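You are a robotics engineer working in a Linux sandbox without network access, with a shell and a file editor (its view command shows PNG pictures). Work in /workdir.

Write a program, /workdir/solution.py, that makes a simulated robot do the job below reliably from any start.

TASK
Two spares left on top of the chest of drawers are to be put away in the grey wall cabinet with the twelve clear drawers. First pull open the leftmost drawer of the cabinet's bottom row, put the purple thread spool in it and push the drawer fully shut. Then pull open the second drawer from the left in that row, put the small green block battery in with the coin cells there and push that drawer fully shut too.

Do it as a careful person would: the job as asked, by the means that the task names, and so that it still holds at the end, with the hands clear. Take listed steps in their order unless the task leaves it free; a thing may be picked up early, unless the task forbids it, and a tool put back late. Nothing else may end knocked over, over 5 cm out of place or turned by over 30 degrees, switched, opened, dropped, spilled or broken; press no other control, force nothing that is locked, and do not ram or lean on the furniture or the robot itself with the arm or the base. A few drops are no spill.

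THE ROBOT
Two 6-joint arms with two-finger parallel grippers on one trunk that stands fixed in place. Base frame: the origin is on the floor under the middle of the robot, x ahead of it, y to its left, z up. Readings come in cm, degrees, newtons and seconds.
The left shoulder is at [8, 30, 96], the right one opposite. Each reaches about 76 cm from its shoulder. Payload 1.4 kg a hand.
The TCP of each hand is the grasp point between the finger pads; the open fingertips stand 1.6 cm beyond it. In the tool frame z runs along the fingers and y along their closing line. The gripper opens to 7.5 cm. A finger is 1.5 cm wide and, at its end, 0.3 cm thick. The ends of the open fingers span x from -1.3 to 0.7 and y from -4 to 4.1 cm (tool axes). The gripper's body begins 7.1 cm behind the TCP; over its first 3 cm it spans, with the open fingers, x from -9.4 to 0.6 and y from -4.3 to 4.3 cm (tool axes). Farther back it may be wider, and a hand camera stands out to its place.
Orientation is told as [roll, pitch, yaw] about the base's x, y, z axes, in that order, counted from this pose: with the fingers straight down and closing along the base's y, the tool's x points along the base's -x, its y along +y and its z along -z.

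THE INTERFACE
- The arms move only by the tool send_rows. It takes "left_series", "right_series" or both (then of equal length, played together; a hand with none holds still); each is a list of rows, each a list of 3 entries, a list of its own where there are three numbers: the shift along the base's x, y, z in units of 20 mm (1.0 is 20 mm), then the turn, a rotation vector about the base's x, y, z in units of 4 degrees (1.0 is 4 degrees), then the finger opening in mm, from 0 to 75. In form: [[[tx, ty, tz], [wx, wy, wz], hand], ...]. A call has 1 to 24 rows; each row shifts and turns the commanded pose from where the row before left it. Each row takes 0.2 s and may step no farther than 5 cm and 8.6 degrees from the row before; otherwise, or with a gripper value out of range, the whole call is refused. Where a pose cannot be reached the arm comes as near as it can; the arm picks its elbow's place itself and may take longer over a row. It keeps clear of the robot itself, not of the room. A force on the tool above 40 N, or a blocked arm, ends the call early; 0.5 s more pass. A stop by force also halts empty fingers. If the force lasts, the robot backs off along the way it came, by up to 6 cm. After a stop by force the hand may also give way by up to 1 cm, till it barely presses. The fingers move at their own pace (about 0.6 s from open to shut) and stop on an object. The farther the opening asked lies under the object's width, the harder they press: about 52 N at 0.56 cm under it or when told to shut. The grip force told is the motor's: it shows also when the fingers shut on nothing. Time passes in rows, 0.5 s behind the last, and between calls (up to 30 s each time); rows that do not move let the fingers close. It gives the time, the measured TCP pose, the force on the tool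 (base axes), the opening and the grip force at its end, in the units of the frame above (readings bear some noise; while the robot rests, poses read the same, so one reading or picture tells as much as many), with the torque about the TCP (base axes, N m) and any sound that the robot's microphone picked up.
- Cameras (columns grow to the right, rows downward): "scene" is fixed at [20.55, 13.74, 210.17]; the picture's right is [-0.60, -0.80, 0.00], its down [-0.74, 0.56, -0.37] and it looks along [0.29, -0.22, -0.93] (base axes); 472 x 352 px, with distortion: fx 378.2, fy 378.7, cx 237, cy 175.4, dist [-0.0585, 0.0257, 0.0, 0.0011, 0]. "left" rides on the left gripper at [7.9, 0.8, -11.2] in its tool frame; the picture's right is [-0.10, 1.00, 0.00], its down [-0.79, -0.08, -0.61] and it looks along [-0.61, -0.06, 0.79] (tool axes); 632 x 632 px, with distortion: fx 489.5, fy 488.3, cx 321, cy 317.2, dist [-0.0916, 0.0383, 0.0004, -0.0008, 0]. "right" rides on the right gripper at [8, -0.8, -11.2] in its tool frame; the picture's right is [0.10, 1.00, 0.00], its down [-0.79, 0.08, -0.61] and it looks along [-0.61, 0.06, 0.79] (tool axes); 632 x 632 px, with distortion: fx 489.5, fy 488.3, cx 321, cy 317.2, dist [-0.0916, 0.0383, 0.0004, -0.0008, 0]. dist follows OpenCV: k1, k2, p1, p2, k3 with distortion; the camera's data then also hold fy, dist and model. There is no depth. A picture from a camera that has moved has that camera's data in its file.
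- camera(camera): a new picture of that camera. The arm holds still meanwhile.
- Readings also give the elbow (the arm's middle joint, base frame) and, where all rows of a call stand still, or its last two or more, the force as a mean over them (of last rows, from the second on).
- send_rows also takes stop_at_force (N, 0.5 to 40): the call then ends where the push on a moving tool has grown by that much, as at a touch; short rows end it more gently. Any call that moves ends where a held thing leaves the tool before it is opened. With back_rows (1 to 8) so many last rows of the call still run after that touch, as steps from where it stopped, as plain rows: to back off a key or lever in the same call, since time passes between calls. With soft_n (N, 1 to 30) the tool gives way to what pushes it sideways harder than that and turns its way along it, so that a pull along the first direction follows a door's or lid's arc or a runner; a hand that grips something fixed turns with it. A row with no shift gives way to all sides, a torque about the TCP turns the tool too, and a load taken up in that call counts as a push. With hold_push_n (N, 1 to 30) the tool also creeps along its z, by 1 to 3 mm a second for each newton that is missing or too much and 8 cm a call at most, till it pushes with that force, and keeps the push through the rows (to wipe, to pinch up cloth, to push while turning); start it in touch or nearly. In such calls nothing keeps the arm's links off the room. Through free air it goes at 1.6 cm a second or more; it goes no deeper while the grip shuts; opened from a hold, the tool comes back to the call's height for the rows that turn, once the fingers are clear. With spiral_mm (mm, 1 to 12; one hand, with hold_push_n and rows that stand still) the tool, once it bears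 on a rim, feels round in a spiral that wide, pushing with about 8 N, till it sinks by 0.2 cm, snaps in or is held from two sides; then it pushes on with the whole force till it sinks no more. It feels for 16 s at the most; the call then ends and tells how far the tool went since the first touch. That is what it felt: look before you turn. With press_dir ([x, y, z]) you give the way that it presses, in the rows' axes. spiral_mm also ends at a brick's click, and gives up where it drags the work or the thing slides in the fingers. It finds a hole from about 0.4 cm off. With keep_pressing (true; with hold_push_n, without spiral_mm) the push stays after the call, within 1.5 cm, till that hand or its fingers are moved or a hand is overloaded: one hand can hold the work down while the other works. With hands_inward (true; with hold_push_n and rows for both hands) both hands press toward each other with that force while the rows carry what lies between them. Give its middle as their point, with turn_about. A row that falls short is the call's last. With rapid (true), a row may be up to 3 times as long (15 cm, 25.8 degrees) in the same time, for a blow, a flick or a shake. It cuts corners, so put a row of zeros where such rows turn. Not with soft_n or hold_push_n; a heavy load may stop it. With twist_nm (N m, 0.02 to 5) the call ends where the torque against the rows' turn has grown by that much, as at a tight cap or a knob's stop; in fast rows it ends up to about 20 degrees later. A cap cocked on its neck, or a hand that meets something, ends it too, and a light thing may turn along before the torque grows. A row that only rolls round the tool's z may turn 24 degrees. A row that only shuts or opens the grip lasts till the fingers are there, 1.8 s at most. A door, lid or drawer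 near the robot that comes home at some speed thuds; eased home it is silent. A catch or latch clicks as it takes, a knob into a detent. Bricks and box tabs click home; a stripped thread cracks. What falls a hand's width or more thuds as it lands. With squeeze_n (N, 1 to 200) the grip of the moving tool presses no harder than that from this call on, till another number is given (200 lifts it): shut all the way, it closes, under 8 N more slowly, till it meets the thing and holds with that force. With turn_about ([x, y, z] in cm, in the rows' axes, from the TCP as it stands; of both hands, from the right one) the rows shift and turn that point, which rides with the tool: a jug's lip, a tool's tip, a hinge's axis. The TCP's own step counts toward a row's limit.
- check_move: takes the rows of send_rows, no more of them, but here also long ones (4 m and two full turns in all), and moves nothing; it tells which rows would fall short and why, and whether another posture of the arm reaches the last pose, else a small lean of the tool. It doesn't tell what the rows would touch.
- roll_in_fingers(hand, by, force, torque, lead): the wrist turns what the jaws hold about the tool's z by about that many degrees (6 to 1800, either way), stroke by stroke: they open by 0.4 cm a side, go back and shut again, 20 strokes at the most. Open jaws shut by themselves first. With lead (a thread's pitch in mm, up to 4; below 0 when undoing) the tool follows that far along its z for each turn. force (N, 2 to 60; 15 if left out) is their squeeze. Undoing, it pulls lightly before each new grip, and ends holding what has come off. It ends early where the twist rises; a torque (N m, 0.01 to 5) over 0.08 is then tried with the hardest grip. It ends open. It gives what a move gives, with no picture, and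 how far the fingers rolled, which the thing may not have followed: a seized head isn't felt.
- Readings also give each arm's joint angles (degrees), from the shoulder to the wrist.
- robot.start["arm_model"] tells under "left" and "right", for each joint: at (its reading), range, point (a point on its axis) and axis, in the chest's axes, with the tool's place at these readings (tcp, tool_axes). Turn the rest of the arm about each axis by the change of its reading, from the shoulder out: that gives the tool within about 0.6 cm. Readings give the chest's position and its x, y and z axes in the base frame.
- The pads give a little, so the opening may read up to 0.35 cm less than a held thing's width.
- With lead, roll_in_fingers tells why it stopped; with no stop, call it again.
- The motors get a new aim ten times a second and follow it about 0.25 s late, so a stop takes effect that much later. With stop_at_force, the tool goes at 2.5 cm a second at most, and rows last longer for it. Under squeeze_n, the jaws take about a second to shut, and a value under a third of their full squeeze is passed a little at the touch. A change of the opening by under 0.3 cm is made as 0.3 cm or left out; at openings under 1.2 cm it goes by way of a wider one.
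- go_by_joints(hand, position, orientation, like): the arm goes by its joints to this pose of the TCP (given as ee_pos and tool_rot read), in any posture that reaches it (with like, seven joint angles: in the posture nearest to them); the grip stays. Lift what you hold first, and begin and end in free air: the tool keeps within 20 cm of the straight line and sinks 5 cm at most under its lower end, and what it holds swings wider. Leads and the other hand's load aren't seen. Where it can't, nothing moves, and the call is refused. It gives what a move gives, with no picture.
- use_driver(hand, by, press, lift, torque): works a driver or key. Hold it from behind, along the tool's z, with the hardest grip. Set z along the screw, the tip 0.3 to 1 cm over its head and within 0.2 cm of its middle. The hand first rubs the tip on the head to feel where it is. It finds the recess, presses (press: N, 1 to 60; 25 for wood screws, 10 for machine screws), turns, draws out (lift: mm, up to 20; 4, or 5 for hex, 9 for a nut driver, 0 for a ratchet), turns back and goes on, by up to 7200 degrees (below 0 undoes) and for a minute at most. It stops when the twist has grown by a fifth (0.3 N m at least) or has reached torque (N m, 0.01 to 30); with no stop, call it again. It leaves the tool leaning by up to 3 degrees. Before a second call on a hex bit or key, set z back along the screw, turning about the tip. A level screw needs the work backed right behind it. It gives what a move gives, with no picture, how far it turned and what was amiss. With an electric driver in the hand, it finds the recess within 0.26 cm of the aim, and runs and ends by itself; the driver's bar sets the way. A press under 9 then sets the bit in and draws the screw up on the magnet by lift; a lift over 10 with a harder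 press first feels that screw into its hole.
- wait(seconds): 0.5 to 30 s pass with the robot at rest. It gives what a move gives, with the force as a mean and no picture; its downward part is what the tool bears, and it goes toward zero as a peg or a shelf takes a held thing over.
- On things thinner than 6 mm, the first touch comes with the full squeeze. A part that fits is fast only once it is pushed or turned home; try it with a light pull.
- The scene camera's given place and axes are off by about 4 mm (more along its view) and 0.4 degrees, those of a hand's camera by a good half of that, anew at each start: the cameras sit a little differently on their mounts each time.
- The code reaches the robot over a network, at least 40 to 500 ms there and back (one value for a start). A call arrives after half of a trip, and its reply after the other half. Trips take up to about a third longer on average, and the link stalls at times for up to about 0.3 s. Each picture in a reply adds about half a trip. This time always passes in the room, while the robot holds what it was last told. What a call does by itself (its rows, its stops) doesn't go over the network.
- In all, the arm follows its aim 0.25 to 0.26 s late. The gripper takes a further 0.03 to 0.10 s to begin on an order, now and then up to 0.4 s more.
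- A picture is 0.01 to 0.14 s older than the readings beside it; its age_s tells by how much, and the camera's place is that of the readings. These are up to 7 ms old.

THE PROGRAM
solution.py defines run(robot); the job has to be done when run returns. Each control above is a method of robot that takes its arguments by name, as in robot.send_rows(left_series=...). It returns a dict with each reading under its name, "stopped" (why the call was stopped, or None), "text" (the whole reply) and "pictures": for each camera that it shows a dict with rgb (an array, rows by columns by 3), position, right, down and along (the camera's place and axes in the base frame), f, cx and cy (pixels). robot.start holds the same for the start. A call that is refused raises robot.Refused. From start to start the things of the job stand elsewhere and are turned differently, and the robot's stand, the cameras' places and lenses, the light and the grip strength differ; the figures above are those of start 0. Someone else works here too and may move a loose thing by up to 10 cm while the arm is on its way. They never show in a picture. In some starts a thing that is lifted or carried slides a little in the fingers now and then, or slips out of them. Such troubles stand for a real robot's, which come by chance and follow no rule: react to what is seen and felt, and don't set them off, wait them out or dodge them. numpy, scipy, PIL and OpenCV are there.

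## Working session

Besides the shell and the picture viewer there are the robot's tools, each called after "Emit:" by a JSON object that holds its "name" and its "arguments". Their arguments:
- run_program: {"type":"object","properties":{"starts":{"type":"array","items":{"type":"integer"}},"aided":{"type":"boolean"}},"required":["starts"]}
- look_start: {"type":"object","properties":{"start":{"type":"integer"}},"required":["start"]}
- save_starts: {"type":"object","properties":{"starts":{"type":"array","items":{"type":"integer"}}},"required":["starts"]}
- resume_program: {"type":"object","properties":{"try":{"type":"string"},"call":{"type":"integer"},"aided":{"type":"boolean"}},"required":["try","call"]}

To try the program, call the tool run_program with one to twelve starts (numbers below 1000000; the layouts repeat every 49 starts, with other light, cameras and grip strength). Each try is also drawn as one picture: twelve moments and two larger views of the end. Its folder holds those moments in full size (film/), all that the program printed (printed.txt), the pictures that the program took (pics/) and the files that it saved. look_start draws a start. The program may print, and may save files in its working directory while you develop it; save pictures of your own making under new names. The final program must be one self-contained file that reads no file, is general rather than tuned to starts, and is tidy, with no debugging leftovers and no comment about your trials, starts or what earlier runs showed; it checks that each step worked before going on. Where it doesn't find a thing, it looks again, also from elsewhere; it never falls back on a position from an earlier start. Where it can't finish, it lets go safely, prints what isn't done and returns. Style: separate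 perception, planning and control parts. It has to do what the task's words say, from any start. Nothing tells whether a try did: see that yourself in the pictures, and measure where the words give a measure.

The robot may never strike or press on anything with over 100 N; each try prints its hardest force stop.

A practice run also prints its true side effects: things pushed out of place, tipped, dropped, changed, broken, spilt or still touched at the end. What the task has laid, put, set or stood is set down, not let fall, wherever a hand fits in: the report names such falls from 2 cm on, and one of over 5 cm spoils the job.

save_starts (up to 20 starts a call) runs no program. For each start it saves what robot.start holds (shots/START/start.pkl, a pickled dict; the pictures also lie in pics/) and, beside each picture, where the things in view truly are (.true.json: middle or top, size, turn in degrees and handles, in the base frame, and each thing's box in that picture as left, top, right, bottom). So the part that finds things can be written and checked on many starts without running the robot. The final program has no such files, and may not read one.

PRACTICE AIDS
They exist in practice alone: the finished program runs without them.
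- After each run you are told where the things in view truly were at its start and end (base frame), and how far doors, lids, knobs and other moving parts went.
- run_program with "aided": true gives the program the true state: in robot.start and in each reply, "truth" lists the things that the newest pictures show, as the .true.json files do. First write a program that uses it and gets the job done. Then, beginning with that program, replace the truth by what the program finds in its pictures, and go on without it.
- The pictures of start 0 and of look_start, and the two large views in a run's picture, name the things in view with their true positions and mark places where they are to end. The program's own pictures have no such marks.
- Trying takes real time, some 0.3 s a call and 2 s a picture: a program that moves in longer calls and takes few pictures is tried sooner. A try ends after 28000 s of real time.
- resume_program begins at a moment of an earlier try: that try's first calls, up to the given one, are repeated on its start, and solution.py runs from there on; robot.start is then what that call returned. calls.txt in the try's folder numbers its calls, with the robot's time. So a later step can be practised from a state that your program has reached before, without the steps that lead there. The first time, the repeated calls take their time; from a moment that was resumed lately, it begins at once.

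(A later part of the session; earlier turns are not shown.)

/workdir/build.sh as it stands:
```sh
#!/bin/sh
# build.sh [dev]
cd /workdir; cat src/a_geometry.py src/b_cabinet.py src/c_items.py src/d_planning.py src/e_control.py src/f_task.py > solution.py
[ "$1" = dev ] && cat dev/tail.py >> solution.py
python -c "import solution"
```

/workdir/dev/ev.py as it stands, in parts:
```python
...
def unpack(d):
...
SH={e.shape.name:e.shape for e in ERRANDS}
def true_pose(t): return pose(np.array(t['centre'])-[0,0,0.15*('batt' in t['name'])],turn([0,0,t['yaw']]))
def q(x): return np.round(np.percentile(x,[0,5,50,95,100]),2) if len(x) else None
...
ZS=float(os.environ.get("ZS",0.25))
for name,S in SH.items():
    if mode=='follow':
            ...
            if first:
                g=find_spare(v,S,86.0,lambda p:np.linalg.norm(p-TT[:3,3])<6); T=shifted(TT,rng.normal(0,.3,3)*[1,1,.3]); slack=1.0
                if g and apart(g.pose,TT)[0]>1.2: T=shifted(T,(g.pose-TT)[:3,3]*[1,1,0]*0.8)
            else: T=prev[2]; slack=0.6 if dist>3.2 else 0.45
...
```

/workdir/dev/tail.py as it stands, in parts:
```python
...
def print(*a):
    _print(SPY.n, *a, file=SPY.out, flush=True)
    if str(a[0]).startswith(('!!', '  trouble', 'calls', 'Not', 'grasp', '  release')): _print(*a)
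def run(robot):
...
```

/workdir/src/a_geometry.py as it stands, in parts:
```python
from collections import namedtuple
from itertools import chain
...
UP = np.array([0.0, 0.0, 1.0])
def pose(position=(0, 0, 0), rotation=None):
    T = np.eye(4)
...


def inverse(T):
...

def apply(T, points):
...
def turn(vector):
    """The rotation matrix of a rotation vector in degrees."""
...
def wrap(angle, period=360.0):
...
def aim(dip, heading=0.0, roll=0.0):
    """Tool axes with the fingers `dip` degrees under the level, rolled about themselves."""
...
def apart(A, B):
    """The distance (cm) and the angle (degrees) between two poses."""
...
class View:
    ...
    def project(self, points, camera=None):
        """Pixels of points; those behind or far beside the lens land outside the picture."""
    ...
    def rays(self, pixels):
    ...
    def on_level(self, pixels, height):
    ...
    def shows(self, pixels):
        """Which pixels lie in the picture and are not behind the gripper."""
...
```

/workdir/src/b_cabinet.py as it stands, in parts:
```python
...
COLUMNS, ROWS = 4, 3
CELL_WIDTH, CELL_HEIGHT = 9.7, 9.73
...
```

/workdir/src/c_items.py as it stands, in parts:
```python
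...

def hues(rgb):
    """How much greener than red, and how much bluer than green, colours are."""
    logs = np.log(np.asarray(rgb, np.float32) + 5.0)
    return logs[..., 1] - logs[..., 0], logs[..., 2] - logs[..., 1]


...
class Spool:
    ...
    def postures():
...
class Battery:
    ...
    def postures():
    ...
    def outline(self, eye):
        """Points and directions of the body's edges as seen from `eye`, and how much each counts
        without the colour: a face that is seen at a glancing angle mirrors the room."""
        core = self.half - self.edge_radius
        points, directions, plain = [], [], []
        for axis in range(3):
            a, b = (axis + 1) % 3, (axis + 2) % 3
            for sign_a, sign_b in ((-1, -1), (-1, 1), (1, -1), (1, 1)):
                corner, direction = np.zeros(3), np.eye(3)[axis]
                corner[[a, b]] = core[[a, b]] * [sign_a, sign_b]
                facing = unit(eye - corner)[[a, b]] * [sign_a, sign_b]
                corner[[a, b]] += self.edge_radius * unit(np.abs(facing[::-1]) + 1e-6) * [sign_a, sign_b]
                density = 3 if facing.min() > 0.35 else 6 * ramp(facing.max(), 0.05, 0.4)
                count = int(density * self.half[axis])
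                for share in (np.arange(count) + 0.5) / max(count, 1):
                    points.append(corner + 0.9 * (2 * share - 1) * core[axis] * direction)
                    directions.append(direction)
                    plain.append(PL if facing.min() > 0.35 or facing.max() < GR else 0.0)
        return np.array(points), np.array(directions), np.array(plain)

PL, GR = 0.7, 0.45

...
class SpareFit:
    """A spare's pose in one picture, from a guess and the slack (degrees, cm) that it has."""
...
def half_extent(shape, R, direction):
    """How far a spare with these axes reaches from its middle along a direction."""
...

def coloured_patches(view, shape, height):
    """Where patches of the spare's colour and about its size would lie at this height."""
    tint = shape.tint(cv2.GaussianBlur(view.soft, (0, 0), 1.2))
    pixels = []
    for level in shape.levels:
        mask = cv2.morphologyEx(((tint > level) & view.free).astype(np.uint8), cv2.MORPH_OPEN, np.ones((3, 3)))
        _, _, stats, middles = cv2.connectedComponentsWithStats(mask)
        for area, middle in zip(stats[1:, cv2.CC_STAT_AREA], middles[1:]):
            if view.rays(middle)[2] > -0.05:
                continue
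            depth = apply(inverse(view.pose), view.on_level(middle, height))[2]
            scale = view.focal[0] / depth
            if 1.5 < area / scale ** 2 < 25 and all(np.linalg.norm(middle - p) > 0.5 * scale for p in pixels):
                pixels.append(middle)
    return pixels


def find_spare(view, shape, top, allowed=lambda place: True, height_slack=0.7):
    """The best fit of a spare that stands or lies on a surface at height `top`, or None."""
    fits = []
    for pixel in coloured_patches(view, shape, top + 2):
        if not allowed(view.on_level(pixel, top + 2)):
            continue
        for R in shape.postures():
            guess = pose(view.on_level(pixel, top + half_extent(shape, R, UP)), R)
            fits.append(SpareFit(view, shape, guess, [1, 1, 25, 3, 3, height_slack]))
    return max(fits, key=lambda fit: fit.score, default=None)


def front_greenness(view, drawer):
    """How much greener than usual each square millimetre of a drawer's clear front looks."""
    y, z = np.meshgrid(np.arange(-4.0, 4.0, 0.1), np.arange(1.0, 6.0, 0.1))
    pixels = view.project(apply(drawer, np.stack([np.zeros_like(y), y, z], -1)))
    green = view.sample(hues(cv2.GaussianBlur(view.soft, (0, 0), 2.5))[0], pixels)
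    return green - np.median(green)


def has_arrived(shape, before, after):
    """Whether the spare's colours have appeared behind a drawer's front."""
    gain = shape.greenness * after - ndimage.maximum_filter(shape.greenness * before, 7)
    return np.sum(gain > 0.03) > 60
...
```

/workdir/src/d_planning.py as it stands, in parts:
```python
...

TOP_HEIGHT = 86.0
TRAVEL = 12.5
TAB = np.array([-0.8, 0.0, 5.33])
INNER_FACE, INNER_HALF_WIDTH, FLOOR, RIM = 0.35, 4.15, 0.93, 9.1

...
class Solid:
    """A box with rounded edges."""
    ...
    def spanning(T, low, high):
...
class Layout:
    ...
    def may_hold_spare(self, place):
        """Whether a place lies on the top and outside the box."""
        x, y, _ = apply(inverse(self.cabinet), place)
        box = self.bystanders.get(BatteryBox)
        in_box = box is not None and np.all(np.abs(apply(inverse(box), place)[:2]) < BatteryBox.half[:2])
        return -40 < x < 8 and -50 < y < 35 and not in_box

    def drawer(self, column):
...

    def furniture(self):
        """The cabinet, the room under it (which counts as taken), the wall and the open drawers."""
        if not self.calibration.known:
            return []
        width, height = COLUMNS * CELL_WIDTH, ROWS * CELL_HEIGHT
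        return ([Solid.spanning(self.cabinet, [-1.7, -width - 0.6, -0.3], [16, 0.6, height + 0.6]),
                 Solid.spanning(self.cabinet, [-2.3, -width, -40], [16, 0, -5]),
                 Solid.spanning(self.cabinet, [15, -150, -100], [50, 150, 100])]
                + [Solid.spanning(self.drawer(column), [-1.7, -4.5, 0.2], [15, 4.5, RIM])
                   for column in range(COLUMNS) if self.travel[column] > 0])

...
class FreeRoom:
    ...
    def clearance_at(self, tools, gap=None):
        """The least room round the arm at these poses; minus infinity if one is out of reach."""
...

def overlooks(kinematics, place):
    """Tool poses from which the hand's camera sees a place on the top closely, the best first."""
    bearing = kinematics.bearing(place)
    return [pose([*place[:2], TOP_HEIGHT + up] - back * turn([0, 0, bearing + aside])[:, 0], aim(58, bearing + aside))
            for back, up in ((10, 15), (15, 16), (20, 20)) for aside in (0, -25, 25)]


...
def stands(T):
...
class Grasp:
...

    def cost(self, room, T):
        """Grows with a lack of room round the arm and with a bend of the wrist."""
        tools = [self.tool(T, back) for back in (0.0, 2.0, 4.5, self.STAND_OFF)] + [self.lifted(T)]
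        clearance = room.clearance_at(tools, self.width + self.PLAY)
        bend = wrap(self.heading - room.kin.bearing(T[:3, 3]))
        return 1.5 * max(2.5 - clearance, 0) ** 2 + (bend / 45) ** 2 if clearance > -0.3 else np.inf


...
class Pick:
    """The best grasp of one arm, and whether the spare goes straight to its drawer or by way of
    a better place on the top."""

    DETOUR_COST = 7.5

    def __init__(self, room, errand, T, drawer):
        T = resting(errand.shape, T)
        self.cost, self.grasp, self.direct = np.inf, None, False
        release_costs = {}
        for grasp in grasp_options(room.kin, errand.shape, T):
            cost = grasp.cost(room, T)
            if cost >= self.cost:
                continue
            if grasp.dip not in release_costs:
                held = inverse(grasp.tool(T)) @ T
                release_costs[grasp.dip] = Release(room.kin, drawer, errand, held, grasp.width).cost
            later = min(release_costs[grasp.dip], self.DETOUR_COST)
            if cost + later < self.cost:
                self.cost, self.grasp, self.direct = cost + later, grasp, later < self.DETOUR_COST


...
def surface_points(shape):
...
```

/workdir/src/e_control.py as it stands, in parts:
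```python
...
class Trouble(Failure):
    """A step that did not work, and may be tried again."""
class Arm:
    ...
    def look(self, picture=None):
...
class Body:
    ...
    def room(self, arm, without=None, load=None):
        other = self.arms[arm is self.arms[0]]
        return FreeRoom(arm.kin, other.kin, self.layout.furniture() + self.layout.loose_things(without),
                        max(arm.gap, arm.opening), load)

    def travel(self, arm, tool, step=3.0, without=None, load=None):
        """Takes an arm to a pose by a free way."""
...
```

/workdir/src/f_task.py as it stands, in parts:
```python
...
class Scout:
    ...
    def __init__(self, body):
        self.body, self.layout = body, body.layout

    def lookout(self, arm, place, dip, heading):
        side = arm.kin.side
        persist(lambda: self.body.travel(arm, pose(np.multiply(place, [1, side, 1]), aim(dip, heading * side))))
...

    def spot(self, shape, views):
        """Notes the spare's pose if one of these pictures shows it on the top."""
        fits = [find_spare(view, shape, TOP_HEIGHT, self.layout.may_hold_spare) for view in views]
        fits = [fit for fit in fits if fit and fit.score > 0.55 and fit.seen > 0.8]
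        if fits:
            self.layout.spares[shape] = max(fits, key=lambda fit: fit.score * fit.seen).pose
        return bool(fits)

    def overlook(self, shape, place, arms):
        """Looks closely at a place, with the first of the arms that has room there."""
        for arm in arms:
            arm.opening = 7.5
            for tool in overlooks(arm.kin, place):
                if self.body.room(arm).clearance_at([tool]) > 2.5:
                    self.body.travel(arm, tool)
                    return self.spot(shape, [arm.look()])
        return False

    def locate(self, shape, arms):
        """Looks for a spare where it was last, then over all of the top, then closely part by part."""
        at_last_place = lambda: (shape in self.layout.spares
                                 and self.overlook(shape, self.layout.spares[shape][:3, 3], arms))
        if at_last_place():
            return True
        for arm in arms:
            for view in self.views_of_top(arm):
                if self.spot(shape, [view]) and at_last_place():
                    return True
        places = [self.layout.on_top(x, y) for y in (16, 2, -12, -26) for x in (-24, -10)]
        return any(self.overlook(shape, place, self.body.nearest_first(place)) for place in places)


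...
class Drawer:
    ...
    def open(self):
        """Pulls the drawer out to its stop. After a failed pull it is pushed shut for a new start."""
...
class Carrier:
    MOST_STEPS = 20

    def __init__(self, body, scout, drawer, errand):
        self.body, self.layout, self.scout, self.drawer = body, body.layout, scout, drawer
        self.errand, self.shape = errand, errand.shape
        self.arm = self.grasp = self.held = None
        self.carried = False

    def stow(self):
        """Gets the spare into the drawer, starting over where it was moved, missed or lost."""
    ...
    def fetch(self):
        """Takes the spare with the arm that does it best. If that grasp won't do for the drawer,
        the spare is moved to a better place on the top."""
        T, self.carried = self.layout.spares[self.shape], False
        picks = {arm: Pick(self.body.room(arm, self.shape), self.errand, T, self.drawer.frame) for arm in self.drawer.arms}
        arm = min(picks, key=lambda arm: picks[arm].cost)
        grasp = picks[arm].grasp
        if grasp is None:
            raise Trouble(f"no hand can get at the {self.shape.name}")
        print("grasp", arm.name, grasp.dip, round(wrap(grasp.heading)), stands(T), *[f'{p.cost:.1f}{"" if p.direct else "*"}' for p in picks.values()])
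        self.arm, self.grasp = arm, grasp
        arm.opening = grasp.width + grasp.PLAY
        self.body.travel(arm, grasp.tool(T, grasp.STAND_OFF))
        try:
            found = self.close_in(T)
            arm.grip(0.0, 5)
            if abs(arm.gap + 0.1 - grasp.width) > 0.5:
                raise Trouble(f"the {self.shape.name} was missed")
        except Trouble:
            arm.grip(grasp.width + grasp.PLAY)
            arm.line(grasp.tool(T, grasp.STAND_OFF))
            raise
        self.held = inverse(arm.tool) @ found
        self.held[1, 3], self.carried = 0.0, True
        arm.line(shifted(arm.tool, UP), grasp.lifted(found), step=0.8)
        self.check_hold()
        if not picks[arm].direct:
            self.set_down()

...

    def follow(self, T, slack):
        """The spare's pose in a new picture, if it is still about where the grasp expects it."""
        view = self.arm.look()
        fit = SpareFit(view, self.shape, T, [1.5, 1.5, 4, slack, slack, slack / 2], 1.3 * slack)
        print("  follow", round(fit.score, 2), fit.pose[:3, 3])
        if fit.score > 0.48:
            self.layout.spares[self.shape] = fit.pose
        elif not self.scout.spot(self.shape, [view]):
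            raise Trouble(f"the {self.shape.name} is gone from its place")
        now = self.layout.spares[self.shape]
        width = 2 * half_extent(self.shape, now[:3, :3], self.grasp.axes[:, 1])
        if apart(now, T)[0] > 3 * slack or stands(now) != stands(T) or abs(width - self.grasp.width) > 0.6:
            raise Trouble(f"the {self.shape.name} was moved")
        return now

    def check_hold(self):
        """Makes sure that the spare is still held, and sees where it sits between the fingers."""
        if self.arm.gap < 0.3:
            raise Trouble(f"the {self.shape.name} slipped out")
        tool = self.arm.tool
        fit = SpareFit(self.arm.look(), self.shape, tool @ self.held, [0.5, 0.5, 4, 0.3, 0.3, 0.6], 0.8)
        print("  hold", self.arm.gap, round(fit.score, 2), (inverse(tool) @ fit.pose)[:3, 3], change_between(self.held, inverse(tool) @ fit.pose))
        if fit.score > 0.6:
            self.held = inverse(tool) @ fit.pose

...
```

```bash
cd /workdir && python - <<'E'
c='/workdir/src/c_items.py'
s=open(c).read()
s=s.replace("density = 3 if facing.min() > 0.35 else","density = IN if facing.min() > 0.35 else").replace("PL, GR = 0.7, 0.45","PL, GR, IN, OV = 0.7, 0.45, 3, 1.0")
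i=s.index('def coloured_patches'); j=s.index('def front_greenness')
s=s[:i]+'''def coloured_patches(view, shape, height):
    """The middles and hulls (pixels) of patches that have the spare's colour and, at this
    height, about its size."""
    tint = shape.tint(cv2.GaussianBlur(view.soft, (0, 0), 1.2))
    patches = []
    for level in shape.levels:
        mask = cv2.morphologyEx(((tint > level) & view.free).astype(np.uint8), cv2.MORPH_OPEN, np.ones((3, 3)))
        for contour in cv2.findContours(mask, cv2.RETR_EXTERNAL, cv2.CHAIN_APPROX_NONE)[0]:
            hull = cv2.convexHull(contour).astype(np.float32)
            middle = (hull.min(axis=(0, 1)) + hull.max(axis=(0, 1))) / 2
            if view.rays(middle)[2] > -0.05:
                continue
            scale = view.focal[0] / apply(inverse(view.pose), view.on_level(middle, height))[2]
            known = any(np.linalg.norm(middle - other) < 0.5 * scale for other, _ in patches)
            if 1.5 < cv2.contourArea(hull) / scale ** 2 < 28 and not known:
                patches.append((middle, hull))
    return patches


def overlap(view, shape, T, hull):
    """The share that a patch and the spare's outline have in common."""
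    points = shape.outline(apply(inverse(T), view.pose[:3, 3]))[0]
    outline = cv2.convexHull(view.project(apply(T, points)).astype(np.float32))
    common = cv2.intersectConvexConvex(outline, hull)[0]
    return common / (cv2.contourArea(outline) + cv2.contourArea(hull) - common)


def find_spare(view, shape, top, allowed):
    """The best fit of a spare that stands or lies on a surface at height `top`, or None."""
    best, best_rank = None, -np.inf
    for middle, hull in coloured_patches(view, shape, top + 2):
        for R in shape.postures() if allowed(view.on_level(middle, top + 2)) else []:
            guess = pose(view.on_level(middle, top + half_extent(shape, R, UP)), R)
            fit = SpareFit(view, shape, guess, [1, 1, 25, 3, 3, 0.5])
            rank = fit.score + OV * overlap(view, shape, fit.pose, hull) - 0.05 * (fit.pose - guess)[2, 3] ** 2
            if rank > best_rank:
                best, best_rank = fit, rank
    return best


'''+s[j:]
open(c,'w').write(s)
E
sed -i 's/^for name,S in SH.items():/for name,S in list(SH.items())[int(os.environ.get("FROM",0)):]:/' dev/ev.py
t(){ echo "== $1"; FROM=1 PATCH="$1" python dev/ev.py spot;  FROM=1 PATCH="$1" python dev/ev.py follow; }
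(t "IN=3" > /tmp/a.txt & t "IN=0" > /tmp/b.txt; wait; t "IN=0;GR=.3" > /tmp/c.txt & t "IN=0;PL=.45" > /tmp/d.txt; wait); cat /tmp/[abcd].txt | cut -c1-260
```

```text
== IN=3
block battery overlook 26 score [0.59 0.6  0.72 0.76 0.77] dist [0.13 0.22 0.8  1.73 1.9 ] yaw [ 0.12  0.71  3.5   9.37 11.86]
    ['012_13:36 0.59 yaw11', '013_33:35 0.69 yaw10']
block battery views_of_top 36 score [0.57 0.69 0.77 0.85 0.88] dist [0.14 0.24 0.79 1.48 1.64] yaw [ 0.1   0.21  3.03  8.11 51.43]
    ['012_13:6 0.56 WRONG', '013_3:6 0.7 yaw51', '013_33:11 0.7 yaw11']
block battery 35 score [0.66 0.67 0.78 0.92 0.94] step [-0.34 -0.12 -0.02  0.32  0.37] depth [-0.07  0.07  0.63  1.05  1.29]
    []
== IN=0
block battery overlook 26 score [0.6  0.63 0.75 0.81 0.83] dist [0.12 0.24 0.87 1.39 1.74] yaw [ 0.31  1.57  4.3  25.49 62.79]
    ['010_13:14 0.64 yaw16', '010_6:14 0.71 yaw62', '012_13:16 0.66 yaw16', '012_6:16 0.71 yaw28', '013_33:35 0.71 yaw10']
block battery views_of_top 36 score [0.59 0.66 0.82 0.86 0.9 ] dist [0.26 0.3  0.85 1.68 2.42] yaw [ 0.05  0.11  1.96  6.45 11.42]
    ['012_13:6 0.59 WRONG', '013_33:11 0.72 yaw11']
block battery 35 score [0.66 0.7  0.8  0.92 0.94] step [-0.12 -0.11 -0.01  0.29  0.31] depth [-0.06  0.06  0.6   0.97  1.21]
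    []
== IN=0;GR=.3
block battery overlook 26 score [0.6  0.63 0.73 0.81 0.83] dist [0.12 0.24 0.88 1.22 1.72] yaw [ 0.31  1.57  4.46 25.49 29.59]
    ['010_13:14 0.64 yaw16', '010_6:14 0.73 yaw29', '012_13:16 0.66 yaw16', '012_6:16 0.71 yaw28', '013_33:35 0.71 yaw10']
block battery views_of_top 36 score [0.58 0.66 0.82 0.86 0.9 ] dist [0.26 0.33 0.85 1.68 2.42] yaw [ 0.05  0.11  2.14  6.5  11.42]
    ['012_13:6 0.59 WRONG', '013_33:11 0.72 yaw11']
block battery 35 score [0.5  0.53 0.79 0.92 0.94] step [-0.12 -0.08 -0.02  0.3   0.33] depth [-0.07  0.07  0.62  0.97  1.22]
    ['013_3:20 s0.51 d-0.1', '013_3:23 s0.54 d0.0', '013_3:26 s0.50 d-0.1']
== IN=0;PL=.45
block battery overlook 26 score [0.6  0.63 0.75 0.81 0.83] dist [0.12 0.24 0.9  1.22 1.72] yaw [ 0.31  1.62  4.28 25.49 29.6 ]
    ['010_13:14 0.64 yaw16', '010_6:14 0.73 yaw29', '012_13:16 0.66 yaw16', '012_6:16 0.71 yaw28', '013_33:35 0.71 yaw10']
block battery views_of_top 36 score [0.58 0.66 0.82 0.86 0.9 ] dist [0.26 0.3  0.85 1.68 2.44] yaw [ 0.05  0.11  1.86  6.48 11.42]
    ['012_13:6 0.59 WRONG', '013_33:11 0.72 yaw11']
block battery 35 score [0.63 0.67 0.78 0.92 0.94] step [-0.12 -0.12 -0.01  0.32  0.38] depth [-0.07  0.07  0.59  0.99  1.27]
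    []
```

```bash
cd /workdir && python - <<'E'
c='/workdir/src/c_items.py'
s=open(c).read()
s=s.replace("density = IN if","density = 3 if").replace("\nPL, GR, IN, OV = 0.7, 0.45, 3, 1.0\n","\n").replace("PL if facing.min() > 0.35 or facing.max() < GR else","0.7 if facing.min() > 0.35 or facing.max() < 0.45 else")
i=s.index('def find_spare'); j=s.index('def front_greenness')
s=s[:i]+'''def find_spares(view, shape, allowed):
    """Fits of a spare that stands or lies on the top, each with its merit."""
    for middle, hull in coloured_patches(view, shape, TOP_HEIGHT + 2):
        for R in shape.postures() if allowed(view.on_level(middle, TOP_HEIGHT + 2)) else []:
            guess = pose(view.on_level(middle, TOP_HEIGHT + half_extent(shape, R, UP)), R)
            fit = SpareFit(view, shape, guess, [1, 1, 25, 3, 3, 0.5])
            floating = (fit.pose - guess)[2, 3]
            yield fit.score * fit.seen + overlap(view, shape, fit.pose, hull) - 0.05 * floating ** 2, fit.pose


def find_spare(views, shape, allowed):
    """The spare's pose from the picture that shows it best, or None."""
    finds = [find for view in views for find in find_spares(view, shape, allowed)]
    merit, T = max(finds, key=lambda find: find[0], default=(0.0, None))
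    return T if merit > 1.15 else None


'''+s[j:]
s=s.replace('''def hues(rgb):''','''TOP_HEIGHT = 86.0


def hues(rgb):''')
open(c,'w').write(s)
d='/workdir/src/d_planning.py'; s=open(d).read(); open(d,'w').write(s.replace("TOP_HEIGHT = 86.0\n",""))
E
cat > dev/f5.py <<'E'
import sys; sys.argv=['x','none']
exec(open('/workdir/dev/ev.py').read())
part=int(os.environ['PART']); S=list(SH.values())[part]
good,false,errs=[],[],{}
seen=set()
for run,vi,kind,t,d in D:
    if kind=='check_hold' or (run,vi) in seen: continue
    seen.add((run,vi)); v=unpack(d)
    ts=[x[3] for x in D if x[0]==run and x[1]==vi and x[3]['name']==S.name]
    near=[x[3] for x in D if x[0]==run and x[3]['name']==S.name and x[3]['centre'][2]<89]
    F=list(find_spares(v,S,lambda p:22<p[0]<70 and -45<p[1]<45))
    isT=lambda T:any(np.linalg.norm(T[:2,3]-n['centre'][:2])<5 for n in near)
    g=[f for f in F if isT(f[1])]; b=[f for f in F if not isT(f[1])]
    if ts and ts[0]['centre'][2]<89 and v.shows(v.project(apply(true_pose(ts[0]),surface_points(S)))).all():
        m,T=max(g,key=lambda f:f[0],default=(0,np.eye(4))); good.append((round(m,2),f'{run[1:3]}_{run[9:]}:{vi}{kind[0]}{"" if stands(T) else "L"}'))
        if m>1.15 and stands(T): errs.setdefault((kind,v.name),[]).append((T-true_pose(ts[0]))[:3,3])
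    if b: m,T=max(b,key=lambda f:f[0]); false.append((round(m,2),f'{run[1:3]}_{run[9:]}:{vi}{kind[0]}',T[:2,3].round().tolist()))
fmt=lambda L:' | '.join(' '.join(map(str,x)) for x in L)
print(S.name,q([g[0] for g in good]),fmt(sorted(good)[:7]),'\n  lying',fmt([g for g in good if g[1][-1]=='L']),'\n  false',fmt(sorted(false)[::-1][:6]))
for k,e in sorted(errs.items()): print('  ',k,len(e),np.mean(e,0),np.std(e,0))
E
sed -i 's/g=find_spare(v,S,86.0,lambda p:np.linalg.norm(p-TT\[:3,3\])<6)/g=find_spare([v],S,lambda p:np.linalg.norm(p-TT[:3,3])<6)/; s/if g and apart(g.pose,TT)\[0\]>1.2: T=shifted(T,(g.pose-TT)/if g is not None and apart(g,TT)[0]>1.2: T=shifted(T,(g-TT)/' dev/ev.py
(PART=0 python dev/f5.py > /tmp/a.txt & PART=1 python dev/f5.py > /tmp/b.txt; wait); cat /tmp/[ab].txt
```

```text
thread spool [0.   0.   1.59 1.74 1.79] 0 12_0:19f | 0 12_13:19f | 0 12_13:20f | 0 12_4:19f | 0 12_4:20f | 0 12_6:19f | 0 13_14:19f 
  lying  
  false 1.21 13_1:21f [58.0, 20.0] | 1.2 13_33:17f [51.0, 11.0] | 1.2 13_14:17f [48.0, 17.0] | 1.18 13_3:19f [61.0, -9.0] | 1.18 13_2:17f [49.0, 7.0] | 1.18 12_13:17f [49.0, 2.0]
   ('follow', 'left') 24 [-0.13 -0.12 -0.11] [0.68 0.47 0.14]
   ('follow', 'right') 11 [0.29 0.83 0.17] [0.33 0.58 0.19]
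   ('overlook', 'left') 16 [ 0.14 -0.43 -0.69] [0.44 0.52 0.36]
   ('overlook', 'right') 9 [0.29 0.66 0.14] [0.36 0.39 0.24]
   ('views_of_top', 'left') 18 [ 0.57 -0.06 -0.58] [0.52 0.37 0.43]
   ('views_of_top', 'right') 9 [ 0.29  0.27 -0.27] [0.61 0.55 0.21]
block battery [0.   1.49 1.67 1.78 1.86] 0 12_13:39f | 1.17 12_13:40fL | 1.27 12_13:6vL | 1.41 13_2:37f | 1.49 10_13:14o | 1.5 13_1:11v | 1.51 12_13:16o 
  lying 1.27 12_13:6vL | 1.17 12_13:40fL 
  false 1.66 12_0:36f [46.0, 29.0] | 1.61 13_33:17f [41.0, 22.0] | 1.54 13_3:19f [57.0, -4.0] | 1.52 13_3:25f [58.0, -5.0] | 1.52 13_2:17f [45.0, -6.0] | 1.47 13_3:23f [58.0, -4.0]
   ('follow', 'left') 2 [-0.71 -1.34  0.09] [0.06 0.13 0.07]
   ('follow', 'right') 17 [ 0.54  0.75 -0.12] [0.33 0.4  0.15]
   ('overlook', 'left') 12 [ 0.19 -0.58 -0.43] [0.3  0.43 0.26]
   ('overlook', 'right') 14 [ 0.37  0.58 -0.22] [0.46 0.57 0.33]
   ('views_of_top', 'left') 17 [ 0.15  0.06 -0.38] [0.71 0.42 0.27]
   ('views_of_top', 'right') 19 [ 0.2   0.05 -0.25] [0.6  0.47 0.36]
```

```bash
cd /workdir && sed -i "s/if kind=='check_hold' or/if kind in('check_hold','follow') or/" dev/f5.py && (PART=0 python dev/f5.py > /tmp/a.txt & PART=1 python dev/f5.py > /tmp/b.txt; wait); cat /tmp/[ab].txt | grep -v "^   ("; python - <<'E'
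def sub(path, old, new):
    s=open(path).read(); assert s.count(old)==1,(path,old,s.count(old)); open(path,'w').write(s.replace(old,new))
d='/workdir/src/d_planning.py'; e='/workdir/src/e_control.py'; f='/workdir/src/f_task.py'
sub(d,'''    def furniture(self):
        """The cabinet, the room under it (which counts as taken), the wall and the open drawers."""
        if not self.calibration.known:
            return []
        width, height = COLUMNS * CELL_WIDTH, ROWS * CELL_HEIGHT
        return ([Solid.spanning(self.cabinet, [-1.7, -width - 0.6, -0.3], [16, 0.6, height + 0.6]),
                 Solid.spanning(self.cabinet, [-2.3, -width, -40], [16, 0, -5]),
''','''    def furniture(self, wanted=None):
        """The cabinet, the wall, the open drawers and the room under the cabinet, which counts as
        taken except as far as the wanted spare is in it."""
        if not self.calibration.known:
            return []
        width, height = COLUMNS * CELL_WIDTH, ROWS * CELL_HEIGHT
        free = (inverse(self.cabinet) @ self.spares[wanted])[0, 3] + 2.2 if wanted in self.spares else -np.inf
        return ([Solid.spanning(self.cabinet, [-1.7, -width - 0.6, -0.3], [16, 0.6, height + 0.6]),
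                 Solid.spanning(self.cabinet, [max(-2.3, free), -width, -40], [16, 0, -5]),
''')
sub(e,"self.layout.furniture() + self","self.layout.furniture(without) + self")
sub(d,'''def overlooks(kinematics, place):
    """Tool poses from which the hand's camera sees a place on the top closely, the best first."""
    bearing = kinematics.bearing(place)
    return [pose([*place[:2], TOP_HEIGHT + up] - back * turn([0, 0, bearing + aside])[:, 0], aim(58, bearing + aside))
            for back, up in ((10, 15), (15, 16), (20, 20)) for aside in (0, -25, 25)]
''','''def overlooks(kinematics, place, round_number):
    """Tool poses from which the hand's camera sees a place on the top closely, the best first.
    Each round begins from another side."""
    headings = kinematics.bearing(place) + np.roll([0, -25, 25], round_number)
    return [pose([*place[:2], TOP_HEIGHT + up] - back * turn([0, 0, heading])[:, 0], aim(58, heading))
            for back, up in ((10, 15), (15, 16), (20, 20)) for heading in headings]
''')
sub(d,'''    a better place on the top."""

    DETOUR_COST = 7.5

    def __init__(self, room, errand, T, drawer):''','''    a better place on the top. Grasps like those that have failed cost more."""

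    DETOUR_COST = 7.5

    def __init__(self, room, errand, T, drawer, failed):''')
sub(d,"            cost = grasp.cost(room, T)\n            if cost >=","            cost = grasp.cost(room, T) + 0.7 * sum(map(grasp.resembles, failed))\n            if cost >=")
sub(d,'''    def cost(self, room, T):''','''    def resembles(self, other):
        return abs(wrap(self.heading - other.heading)) < 15 and abs(self.dip - other.dip) < 15

    def cost(self, room, T):''')
s=open(f).read()
i=s.index('    def spot(self'); j=s.index('    def locate(self')
s=s[:i]+'''    def spot(self, shape, views):
        """Notes the spare's pose if one of these pictures shows it on the top."""
        T = find_spare(views, shape, self.layout.may_hold_spare)
        if T is not None:
            self.layout.spares[shape] = T
        return T is not None

    def overlook(self, shape, place, arms):
        """Looks closely at a place, with the first of the arms that has room there."""
        for arm in arms:
            arm.opening = 7.5
            for tool in overlooks(arm.kin, place, self.rounds[shape]):
                if self.body.room(arm).clearance_at([tool]) > 2.5:
                    self.body.travel(arm, tool)
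                    view = arm.look()
                    self.rounds[shape] += 1
                    for other in set(self.layout.spares) - {shape}:
                        self.spot(other, [view])
                    return self.spot(shape, [view])
        return False

'''+s[j:]
open(f,'w').write(s)
sub(f,'''        self.body, self.layout = body, body.layout

    def lookout''','''        self.body, self.layout = body, body.layout
        self.rounds = Counter()

    def lookout''')
sub('/workdir/src/a_geometry.py','import namedtuple','import Counter, namedtuple')
s=open(f).read()
i=s.index('    def follow(self'); j=s.index('    def check_hold(self')
s=s[:i]+'''    def follow(self, T, slack):
        """The spare's pose in a new picture, if it is still about where the grasp expects it."""
        fit = SpareFit(self.arm.look(), self.shape, T, [1.5, 1.5, 4, slack, slack, slack / 4], 1.3 * slack)
        print("  follow", round(fit.score, 2), fit.pose[:3, 3])
        width = 2 * half_extent(self.shape, fit.pose[:3, :3], self.grasp.axes[:, 1])
        if fit.score < 0.48 or abs(width - self.grasp.width) > 0.6:
            raise Trouble(f"the {self.shape.name} is not where it was seen")
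        self.layout.spares[self.shape] = fit.pose
        return fit.pose

'''+s[j:]
open(f,'w').write(s)
sub(f,'''        picks = {arm: Pick(self.body.room(arm, self.shape), self.errand, T, self.drawer.frame) for arm in self.drawer.arms}
''','''        failed = [grasp for grasp, place in self.misses if apart(place, T)[0] < 2.5]
        picks = {arm: Pick(self.body.room(arm, self.shape), self.errand, T, self.drawer.frame, failed)
                 for arm in self.drawer.arms}
''')
sub(f,'''        self.body.travel(arm, grasp.tool(T, grasp.STAND_OFF))
''','''        self.misses.append((grasp, T))
        self.body.travel(arm, grasp.tool(T, grasp.STAND_OFF))
''')
sub(f,'''        self.held = inverse(arm.tool) @ found
''','''        self.misses.pop()
        self.held = inverse(arm.tool) @ found
''')
sub(f,"        self.carried = False\n\n    def stow","        self.carried, self.misses = False, []\n\n    def stow")
sub(f,"MOST_STEPS = 20","MOST_STEPS = 16")
E
./build.sh dev && echo built
```

```text
thread spool [1.37 1.44 1.6  1.68 1.73] 1.37 13_3:6v | 1.4 13_35:6v | 1.44 12_13:6v | 1.44 13_1:7v | 1.45 13_1:16o | 1.47 13_1:20o | 1.47 13_1:6v 
  lying  
  false 
block battery [1.27 1.51 1.67 1.77 1.81] 1.27 12_13:6vL | 1.49 10_13:14o | 1.5 13_1:11v | 1.51 12_13:16o | 1.52 10_11:14o | 1.53 12_13:36o | 1.54 12_0:35o 
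  lying 1.27 12_13:6vL 
  false 1.37 13_35:16o [68.0, -10.0] | 1.35 13_35:24o [69.0, -10.0] | 1.35 13_35:20o [68.0, -10.0] | 1.33 13_35:28o [68.0, -10.0] | 1.26 13_33:6v [72.0, -14.0] | 1.22 12_4:6v [70.0, -13.0]
built
```

```bash
cd /workdir && sed -i 's/return -40 < x < 8 and/return -40 < x < 4.5 and/' src/d_planning.py && ./build.sh dev && python - <<'E'
s=open('/workdir/dev/tail.py').read()
s=s.replace("'calls', 'Not', 'grasp', '  release'","'calls', 'Not'")
open('/workdir/dev/tail.py','w').write(s)
E
./build.sh dev && echo ok
```

```text
ok
```

Emit:
{"name": "run_program", "arguments": {"starts": [1,3,35,5,7], "aided": true}}

```text
start 1: the program ran to its end; ended at 254 s after 144 calls; force stops 0; side effects: none; picture: runs/014_start1/film.png
truly, at the start (base frame, cm): bottom left parts cabinet drawer middle [72.3, 1.6, 117.0], slid to 0.0 (shut 0.0, open 12.5); thread spool middle [49.7, 21.8, 88.1], turned -178.0 degrees; bottom second parts cabinet drawer middle [72.3, -8.1, 117.0], slid to 0.0 (shut 0.0, open 12.5); block battery middle [43.2, -3.7, 88.4], turned 54.0 degrees; used battery box middle [49.1, -19.0, 90.0], turned -84.0 degrees; socket block switch middle [44.5, 55.5, 78.8], slid to 0.0 (shut 0.0, open 1.2); steel parts dish middle [57.1, -40.0, 88.1], turned -90.0 degrees; flux remover bottle middle [60.8, 12.0, 97.2], turned -70.0 degrees; top chest drawer middle [51.4, -13.0, 69.1], slid to 0.0 (shut 0.0, open 34.3); measuring jug middle [63.0, 57.0, 82.2], turned 30.0 degrees; ultrasonic bath plug middle [45.0, 69.0, 79.7], turned -90.0 degrees; water bottle middle [65.8, -5.0, 96.6], turned -90.0 degrees
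truly, at the end (base frame, cm): bottom left parts cabinet drawer middle [72.3, 1.6, 117.0], slid to -0.0 (shut 0.0, open 12.5); thread spool middle [74.2, 3.0, 115.6], turned 83.0 degrees; bottom left parts cabinet drawer inside top [72.5, 1.6, 114.2], turned -90.0 degrees; bottom second parts cabinet drawer middle [72.3, -8.1, 117.0], slid to 0.0 (shut 0.0, open 12.5); block battery middle [72.1, -8.1, 115.8], turned 177.0 degrees; bottom second parts cabinet drawer inside top [72.4, -8.1, 114.2], turned -90.0 degrees; used battery box middle [49.1, -19.0, 90.0], turned -84.0 degrees; steel parts dish middle [57.1, -40.0, 88.1], turned -90.0 degrees; flux remover bottle middle [60.8, 12.0, 97.2], turned -70.0 degrees; socket block switch middle [44.5, 55.5, 78.8], slid to 0.0 (shut 0.0, open 1.2); bottom right parts cabinet drawer middle [72.3, -27.5, 117.0], slid to 0.0 (shut 0.0, open 12.5)
truly, parts that move: bottom left parts cabinet drawer slides from 0 (shut) to 125 (open) mm: 0 at the start, 0 to 124.8 on the way, -0 at the end; bottom second parts cabinet drawer slides from 0 (shut) to 125 (open) mm: 0 at the start, 0 to 124.8 on the way, 0 at the end; socket block switch slides from 0 (shut) to 12 (open) mm: 0 at the start, 0 to 0 on the way, 0 at the end; top chest drawer slides from 0 (shut) to 343 (open) mm: 0 at the start, 0 to 0 on the way, 0 at the end; flux remover bottle trigger turns from 0 (shut) to 20 (open) degrees: -0 at the start, -0 to -0 on the way, -0 at the end; bottom right parts cabinet drawer slides from 0 (shut) to 125 (open) mm: 0 at the start, 0 to 0 on the way, 0 at the end; bottom third parts cabinet drawer slides from 0 (shut) to 125 (open) mm: 0 at the start, 0 to 0 on the way, 0 at the end; middle left parts cabinet drawer slides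 from 0 (shut) to 125 (open) mm: 0 at the start, 0 to 0 on the way, 0 at the end
calls 144 robot time 254.1 cpu 14.8

start 3: the program ran to its end; ended at 253 s after 150 calls; force stops 0; side effects: none; picture: runs/014_start3/film.png
truly, at the start (base frame, cm): bottom left parts cabinet drawer middle [72.3, 1.6, 117.0], slid to 0.0 (shut 0.0, open 12.5); thread spool middle [56.6, 2.9, 88.1], turned -109.0 degrees; bottom second parts cabinet drawer middle [72.3, -8.1, 117.0], slid to 0.0 (shut 0.0, open 12.5); block battery middle [49.2, -0.2, 88.4], turned 16.0 degrees; used battery box middle [48.8, -19.0, 90.0], turned -84.0 degrees; steel parts dish middle [56.8, -40.0, 88.1], turned -90.0 degrees; flux remover bottle middle [60.8, 12.0, 97.2], turned -70.0 degrees; flux remover bottle trigger middle [59.8, 14.9, 104.0], turned to -0.0 degrees (shut 0.0, open 20.0); top chest drawer middle [51.4, -13.0, 69.1], slid to 0.0 (shut 0.0, open 34.3); measuring jug middle [63.0, 57.0, 82.2], turned 30.0 degrees; water bottle middle [65.8, -5.0, 96.6], turned -90.0 degrees
truly, at the end (base frame, cm): bottom left parts cabinet drawer middle [72.3, 1.6, 117.0], slid to -0.0 (shut 0.0, open 12.5); thread spool middle [72.4, 2.2, 115.6], turned 54.0 degrees; bottom left parts cabinet drawer inside top [72.5, 1.6, 114.2], turned -90.0 degrees; bottom second parts cabinet drawer middle [72.3, -8.1, 117.0], slid to -0.0 (shut 0.0, open 12.5); block battery middle [71.4, -8.8, 116.6], turned -1.0 degrees; used battery box middle [48.8, -19.0, 90.0], turned -84.0 degrees; steel parts dish middle [56.8, -40.0, 88.1], turned -90.0 degrees; flux remover bottle trigger middle [59.8, 14.9, 104.0], turned to -0.0 degrees (shut 0.0, open 20.0); flux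 remover bottle middle [60.8, 12.0, 97.2], turned -70.0 degrees
truly, parts that move: bottom left parts cabinet drawer slides from 0 (shut) to 125 (open) mm: 0 at the start, 0 to 124.8 on the way, -0 at the end; bottom second parts cabinet drawer slides from 0 (shut) to 125 (open) mm: 0 at the start, 0 to 124.8 on the way, -0 at the end; flux remover bottle trigger turns from 0 (shut) to 20 (open) degrees: -0 at the start, -0 to -0 on the way, -0 at the end; top chest drawer slides from 0 (shut) to 343 (open) mm: 0 at the start, 0 to 0 on the way, 0 at the end; bottom right parts cabinet drawer slides from 0 (shut) to 125 (open) mm: 0 at the start, 0 to 0 on the way, 0 at the end; middle left parts cabinet drawer slides from 0 (shut) to 125 (open) mm: 0 at the start, 0 to 0 on the way, 0 at the end; middle second parts cabinet drawer slides from 0 (shut) to 125 (open) mm: 0 at the start, 0 to 0 on the way, 0 at the end; top left parts cabinet drawer slides from 0 (shut) to 125 (open) mm: 0 at the start, 0 to 0 on the way, 0 at the end
  trouble: the thread spool is not where it was seen
calls 150 robot time 253.2 cpu 14.4

start 35: the program ran to its end; ended at 235 s after 133 calls; force stops 0; side effects: none; picture: runs/014_start35/film.png
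truly, at the start (base frame, cm): bottom left parts cabinet drawer middle [67.3, 6.5, 117.0], slid to 0.0 (shut 0.0, open 12.5); thread spool middle [53.4, 7.6, 88.1], turned -130.0 degrees; bottom second parts cabinet drawer middle [67.3, -3.2, 117.0], slid to 0.0 (shut 0.0, open 12.5); block battery middle [41.4, 3.2, 88.4], turned -133.0 degrees; steel parts dish middle [51.8, -35.0, 88.1], turned -90.0 degrees; used battery box middle [43.8, -14.0, 90.0], turned -84.0 degrees; flux remover bottle middle [55.8, 17.0, 97.2], turned -70.0 degrees; flux remover bottle trigger middle [54.8, 19.9, 104.0], turned to -0.0 degrees (shut 0.0, open 20.0); top chest drawer middle [46.4, -8.0, 69.1], slid to 0.0 (shut 0.0, open 34.3); water bottle middle [60.8, 0.0, 96.6], turned -90.0 degrees; bottom right parts cabinet drawer middle [67.3, -22.5, 117.0], slid to 0.0 (shut 0.0, open 12.5); lid middle [60.8, 0.0, 107.0], turned -90.0 degrees; bottom third parts cabinet drawer middle [67.3, -12.8, 117.0], slid to 0.0 (shut 0.0, open 12.5)
truly, at the end (base frame, cm): bottom left parts cabinet drawer middle [67.3, 6.5, 117.0], slid to -0.0 (shut 0.0, open 12.5); thread spool middle [66.1, 6.0, 115.6], turned -58.0 degrees; bottom second parts cabinet drawer middle [67.3, -3.2, 117.0], slid to 0.0 (shut 0.0, open 12.5); block battery middle [64.7, -2.6, 115.8], turned -174.0 degrees; flux remover bottle trigger middle [54.8, 19.9, 104.0], turned to -0.0 degrees (shut 0.0, open 20.0); used battery box middle [43.8, -14.0, 90.0], turned -84.0 degrees; steel parts dish middle [51.8, -35.0, 88.1], turned -90.0 degrees; flux remover bottle middle [55.8, 17.0, 97.2], turned -70.0 degrees; sensor cover middle [67.5, -22.6, 114.3], turned 0.0 degrees; bottom right parts cabinet drawer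 middle [67.3, -22.5, 117.0], slid to 0.0 (shut 0.0, open 12.5)
truly, parts that move: bottom left parts cabinet drawer slides from 0 (shut) to 125 (open) mm: 0 at the start, 0 to 124.8 on the way, -0 at the end; bottom second parts cabinet drawer slides from 0 (shut) to 125 (open) mm: 0 at the start, 0 to 124.8 on the way, 0 at the end; flux remover bottle trigger turns from 0 (shut) to 20 (open) degrees: -0 at the start, -0 to -0 on the way, -0 at the end; top chest drawer slides from 0 (shut) to 343 (open) mm: 0 at the start, 0 to 0 on the way, 0 at the end; bottom right parts cabinet drawer slides from 0 (shut) to 125 (open) mm: 0 at the start, 0 to 0 on the way, 0 at the end; bottom third parts cabinet drawer slides from 0 (shut) to 125 (open) mm: 0 at the start, 0 to 0 on the way, 0 at the end; middle left parts cabinet drawer slides from 0 (shut) to 125 (open) mm: 0 at the start, 0 to 0 on the way, 0 at the end; middle right parts cabinet drawer slides from 0 (shut) to 125 (open) mm: 0 at the start, 0 to 0 on the way, 0 at the end
calls 133 robot time 235.2 cpu 15.4

start 5: the program ran to its end; ended at 252 s after 139 calls; force stops 0; side effects: none; picture: runs/014_start5/film.png
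truly, at the start (base frame, cm): bottom left parts cabinet drawer middle [72.3, 6.5, 117.0], slid to 0.0 (shut 0.0, open 12.5); thread spool middle [41.3, 17.7, 88.1], turned 8.0 degrees; bottom second parts cabinet drawer middle [72.3, -3.2, 117.0], slid to 0.0 (shut 0.0, open 12.5); block battery middle [41.4, 3.2, 88.4], turned 152.0 degrees; used battery box middle [41.2, -14.0, 90.0], turned -84.0 degrees; steel parts dish middle [49.2, -35.0, 88.1], turned -90.0 degrees; flux remover bottle middle [60.8, 17.0, 97.2], turned -70.0 degrees; flux remover bottle trigger middle [59.8, 19.9, 104.0], turned to -0.0 degrees (shut 0.0, open 20.0); top chest drawer middle [51.4, -8.0, 69.1], slid to 0.0 (shut 0.0, open 34.3); measuring jug middle [63.0, 62.0, 82.2], turned 30.0 degrees; water bottle middle [65.8, 0.0, 96.6], turned -90.0 degrees; ultrasonic bath lid middle [19.8, 66.0, 85.1], turned to -0.0 degrees (shut 0.0, open 105.0); ultrasonic bath cord middle [33.7, 70.0, 76.6]; ultrasonic bath middle [18.0, 66.0, 79.8], turned -90.0 degrees; lid middle [65.8, 0.0, 107.0], turned -90.0 degrees
truly, at the end (base frame, cm): bottom left parts cabinet drawer middle [72.3, 6.5, 117.0], slid to -0.0 (shut 0.0, open 12.5); thread spool middle [68.1, 6.7, 116.3], turned 11.0 degrees; bottom second parts cabinet drawer middle [72.3, -3.2, 117.0], slid to -0.0 (shut 0.0, open 12.5); block battery middle [68.9, -4.1, 115.0], turned 128.0 degrees; used battery box middle [41.2, -14.0, 90.0], turned -84.0 degrees; steel parts dish middle [49.2, -35.0, 88.1], turned -90.0 degrees; flux remover bottle trigger middle [59.8, 19.9, 104.0], turned to -0.0 degrees (shut 0.0, open 20.0); flux remover bottle middle [60.8, 17.0, 97.2], turned -70.0 degrees; ultrasonic bath lid middle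 [19.8, 66.0, 85.1], turned to -0.0 degrees (shut 0.0, open 105.0)
truly, parts that move: bottom left parts cabinet drawer slides from 0 (shut) to 125 (open) mm: 0 at the start, 0 to 124.8 on the way, -0 at the end; bottom second parts cabinet drawer slides from 0 (shut) to 125 (open) mm: 0 at the start, 0 to 124.8 on the way, -0 at the end; flux remover bottle trigger turns from 0 (shut) to 20 (open) degrees: -0 at the start, -0 to -0 on the way, -0 at the end; top chest drawer slides from 0 (shut) to 343 (open) mm: 0 at the start, 0 to 0 on the way, 0 at the end; ultrasonic bath lid turns from 0 (shut) to 105 (open) degrees: -0 at the start, -0 to -0 on the way, -0 at the end; bottom right parts cabinet drawer slides from 0 (shut) to 125 (open) mm: 0 at the start, 0 to 0 on the way, 0 at the end; middle left parts cabinet drawer slides from 0 (shut) to 125 (open) mm: 0 at the start, 0 to 0 on the way, 0 at the end; middle second parts cabinet drawer slides from 0 (shut) to 125 (open) mm: 0 at the start, 0 to 0 on the way, 0 at the end
calls 139 robot time 252.0 cpu 12.1

start 7: the program ran to its end; ended at 218 s after 134 calls; force stops 0; side effects: none; picture: runs/014_start7/film.png
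truly, at the start (base frame, cm): bottom left parts cabinet drawer middle [72.3, 1.6, 117.0], slid to 0.0 (shut 0.0, open 12.5); thread spool middle [45.4, 15.6, 88.1], turned 29.0 degrees; bottom second parts cabinet drawer middle [72.3, -8.1, 117.0], slid to 0.0 (shut 0.0, open 12.5); block battery middle [47.6, -1.2, 88.4], turned -2.0 degrees; steel parts dish middle [48.7, -40.0, 88.1], turned -91.0 degrees; used battery box middle [40.7, -19.0, 90.0], turned -84.0 degrees; flux remover bottle middle [60.8, 12.0, 97.2], turned -70.0 degrees; flux remover bottle trigger middle [59.8, 14.9, 104.0], turned to -0.0 degrees (shut 0.0, open 20.0); measuring jug middle [63.0, 57.0, 82.2], turned 30.0 degrees; top chest drawer middle [51.4, -13.0, 69.1], slid to 0.0 (shut 0.0, open 34.3); water bottle middle [65.8, -5.0, 96.6], turned -90.0 degrees
truly, at the end (base frame, cm): bottom left parts cabinet drawer middle [72.3, 1.6, 117.0], slid to -0.0 (shut 0.0, open 12.5); thread spool middle [70.2, 0.2, 115.6], turned 73.0 degrees; bottom left parts cabinet drawer inside top [72.5, 1.6, 114.2], turned -90.0 degrees; bottom second parts cabinet drawer middle [72.3, -8.1, 117.0], slid to -0.0 (shut 0.0, open 12.5); block battery middle [68.6, -6.7, 115.0], turned 120.0 degrees; used battery box middle [40.7, -19.0, 90.0], turned -84.0 degrees; steel parts dish middle [48.7, -40.0, 88.1], turned -91.0 degrees; flux remover bottle trigger middle [59.8, 14.9, 104.0], turned to -0.0 degrees (shut 0.0, open 20.0); flux remover bottle middle [60.8, 12.0, 97.2], turned -70.0 degrees
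truly, parts that move: bottom left parts cabinet drawer slides from 0 (shut) to 125 (open) mm: 0 at the start, 0 to 124.8 on the way, -0 at the end; bottom second parts cabinet drawer slides from 0 (shut) to 125 (open) mm: 0 at the start, 0 to 124.8 on the way, -0 at the end; flux remover bottle trigger turns from 0 (shut) to 20 (open) degrees: -0 at the start, -0 to -0 on the way, -0 at the end; top chest drawer slides from 0 (shut) to 343 (open) mm: 0 at the start, 0 to 0 on the way, 0 at the end; bottom right parts cabinet drawer slides from 0 (shut) to 125 (open) mm: 0 at the start, 0 to 0 on the way, 0 at the end; bottom third parts cabinet drawer slides from 0 (shut) to 125 (open) mm: 0 at the start, 0 to 0 on the way, 0 at the end; middle left parts cabinet drawer slides from 0 (shut) to 125 (open) mm: 0 at the start, 0 to 0 on the way, 0 at the end; middle second parts cabinet drawer slides from 0 (shut) to 125 (open) mm: 0 at the start, 0 to 0 on the way, 0 at the end
calls 134 robot time 217.8 cpu 12.9
```

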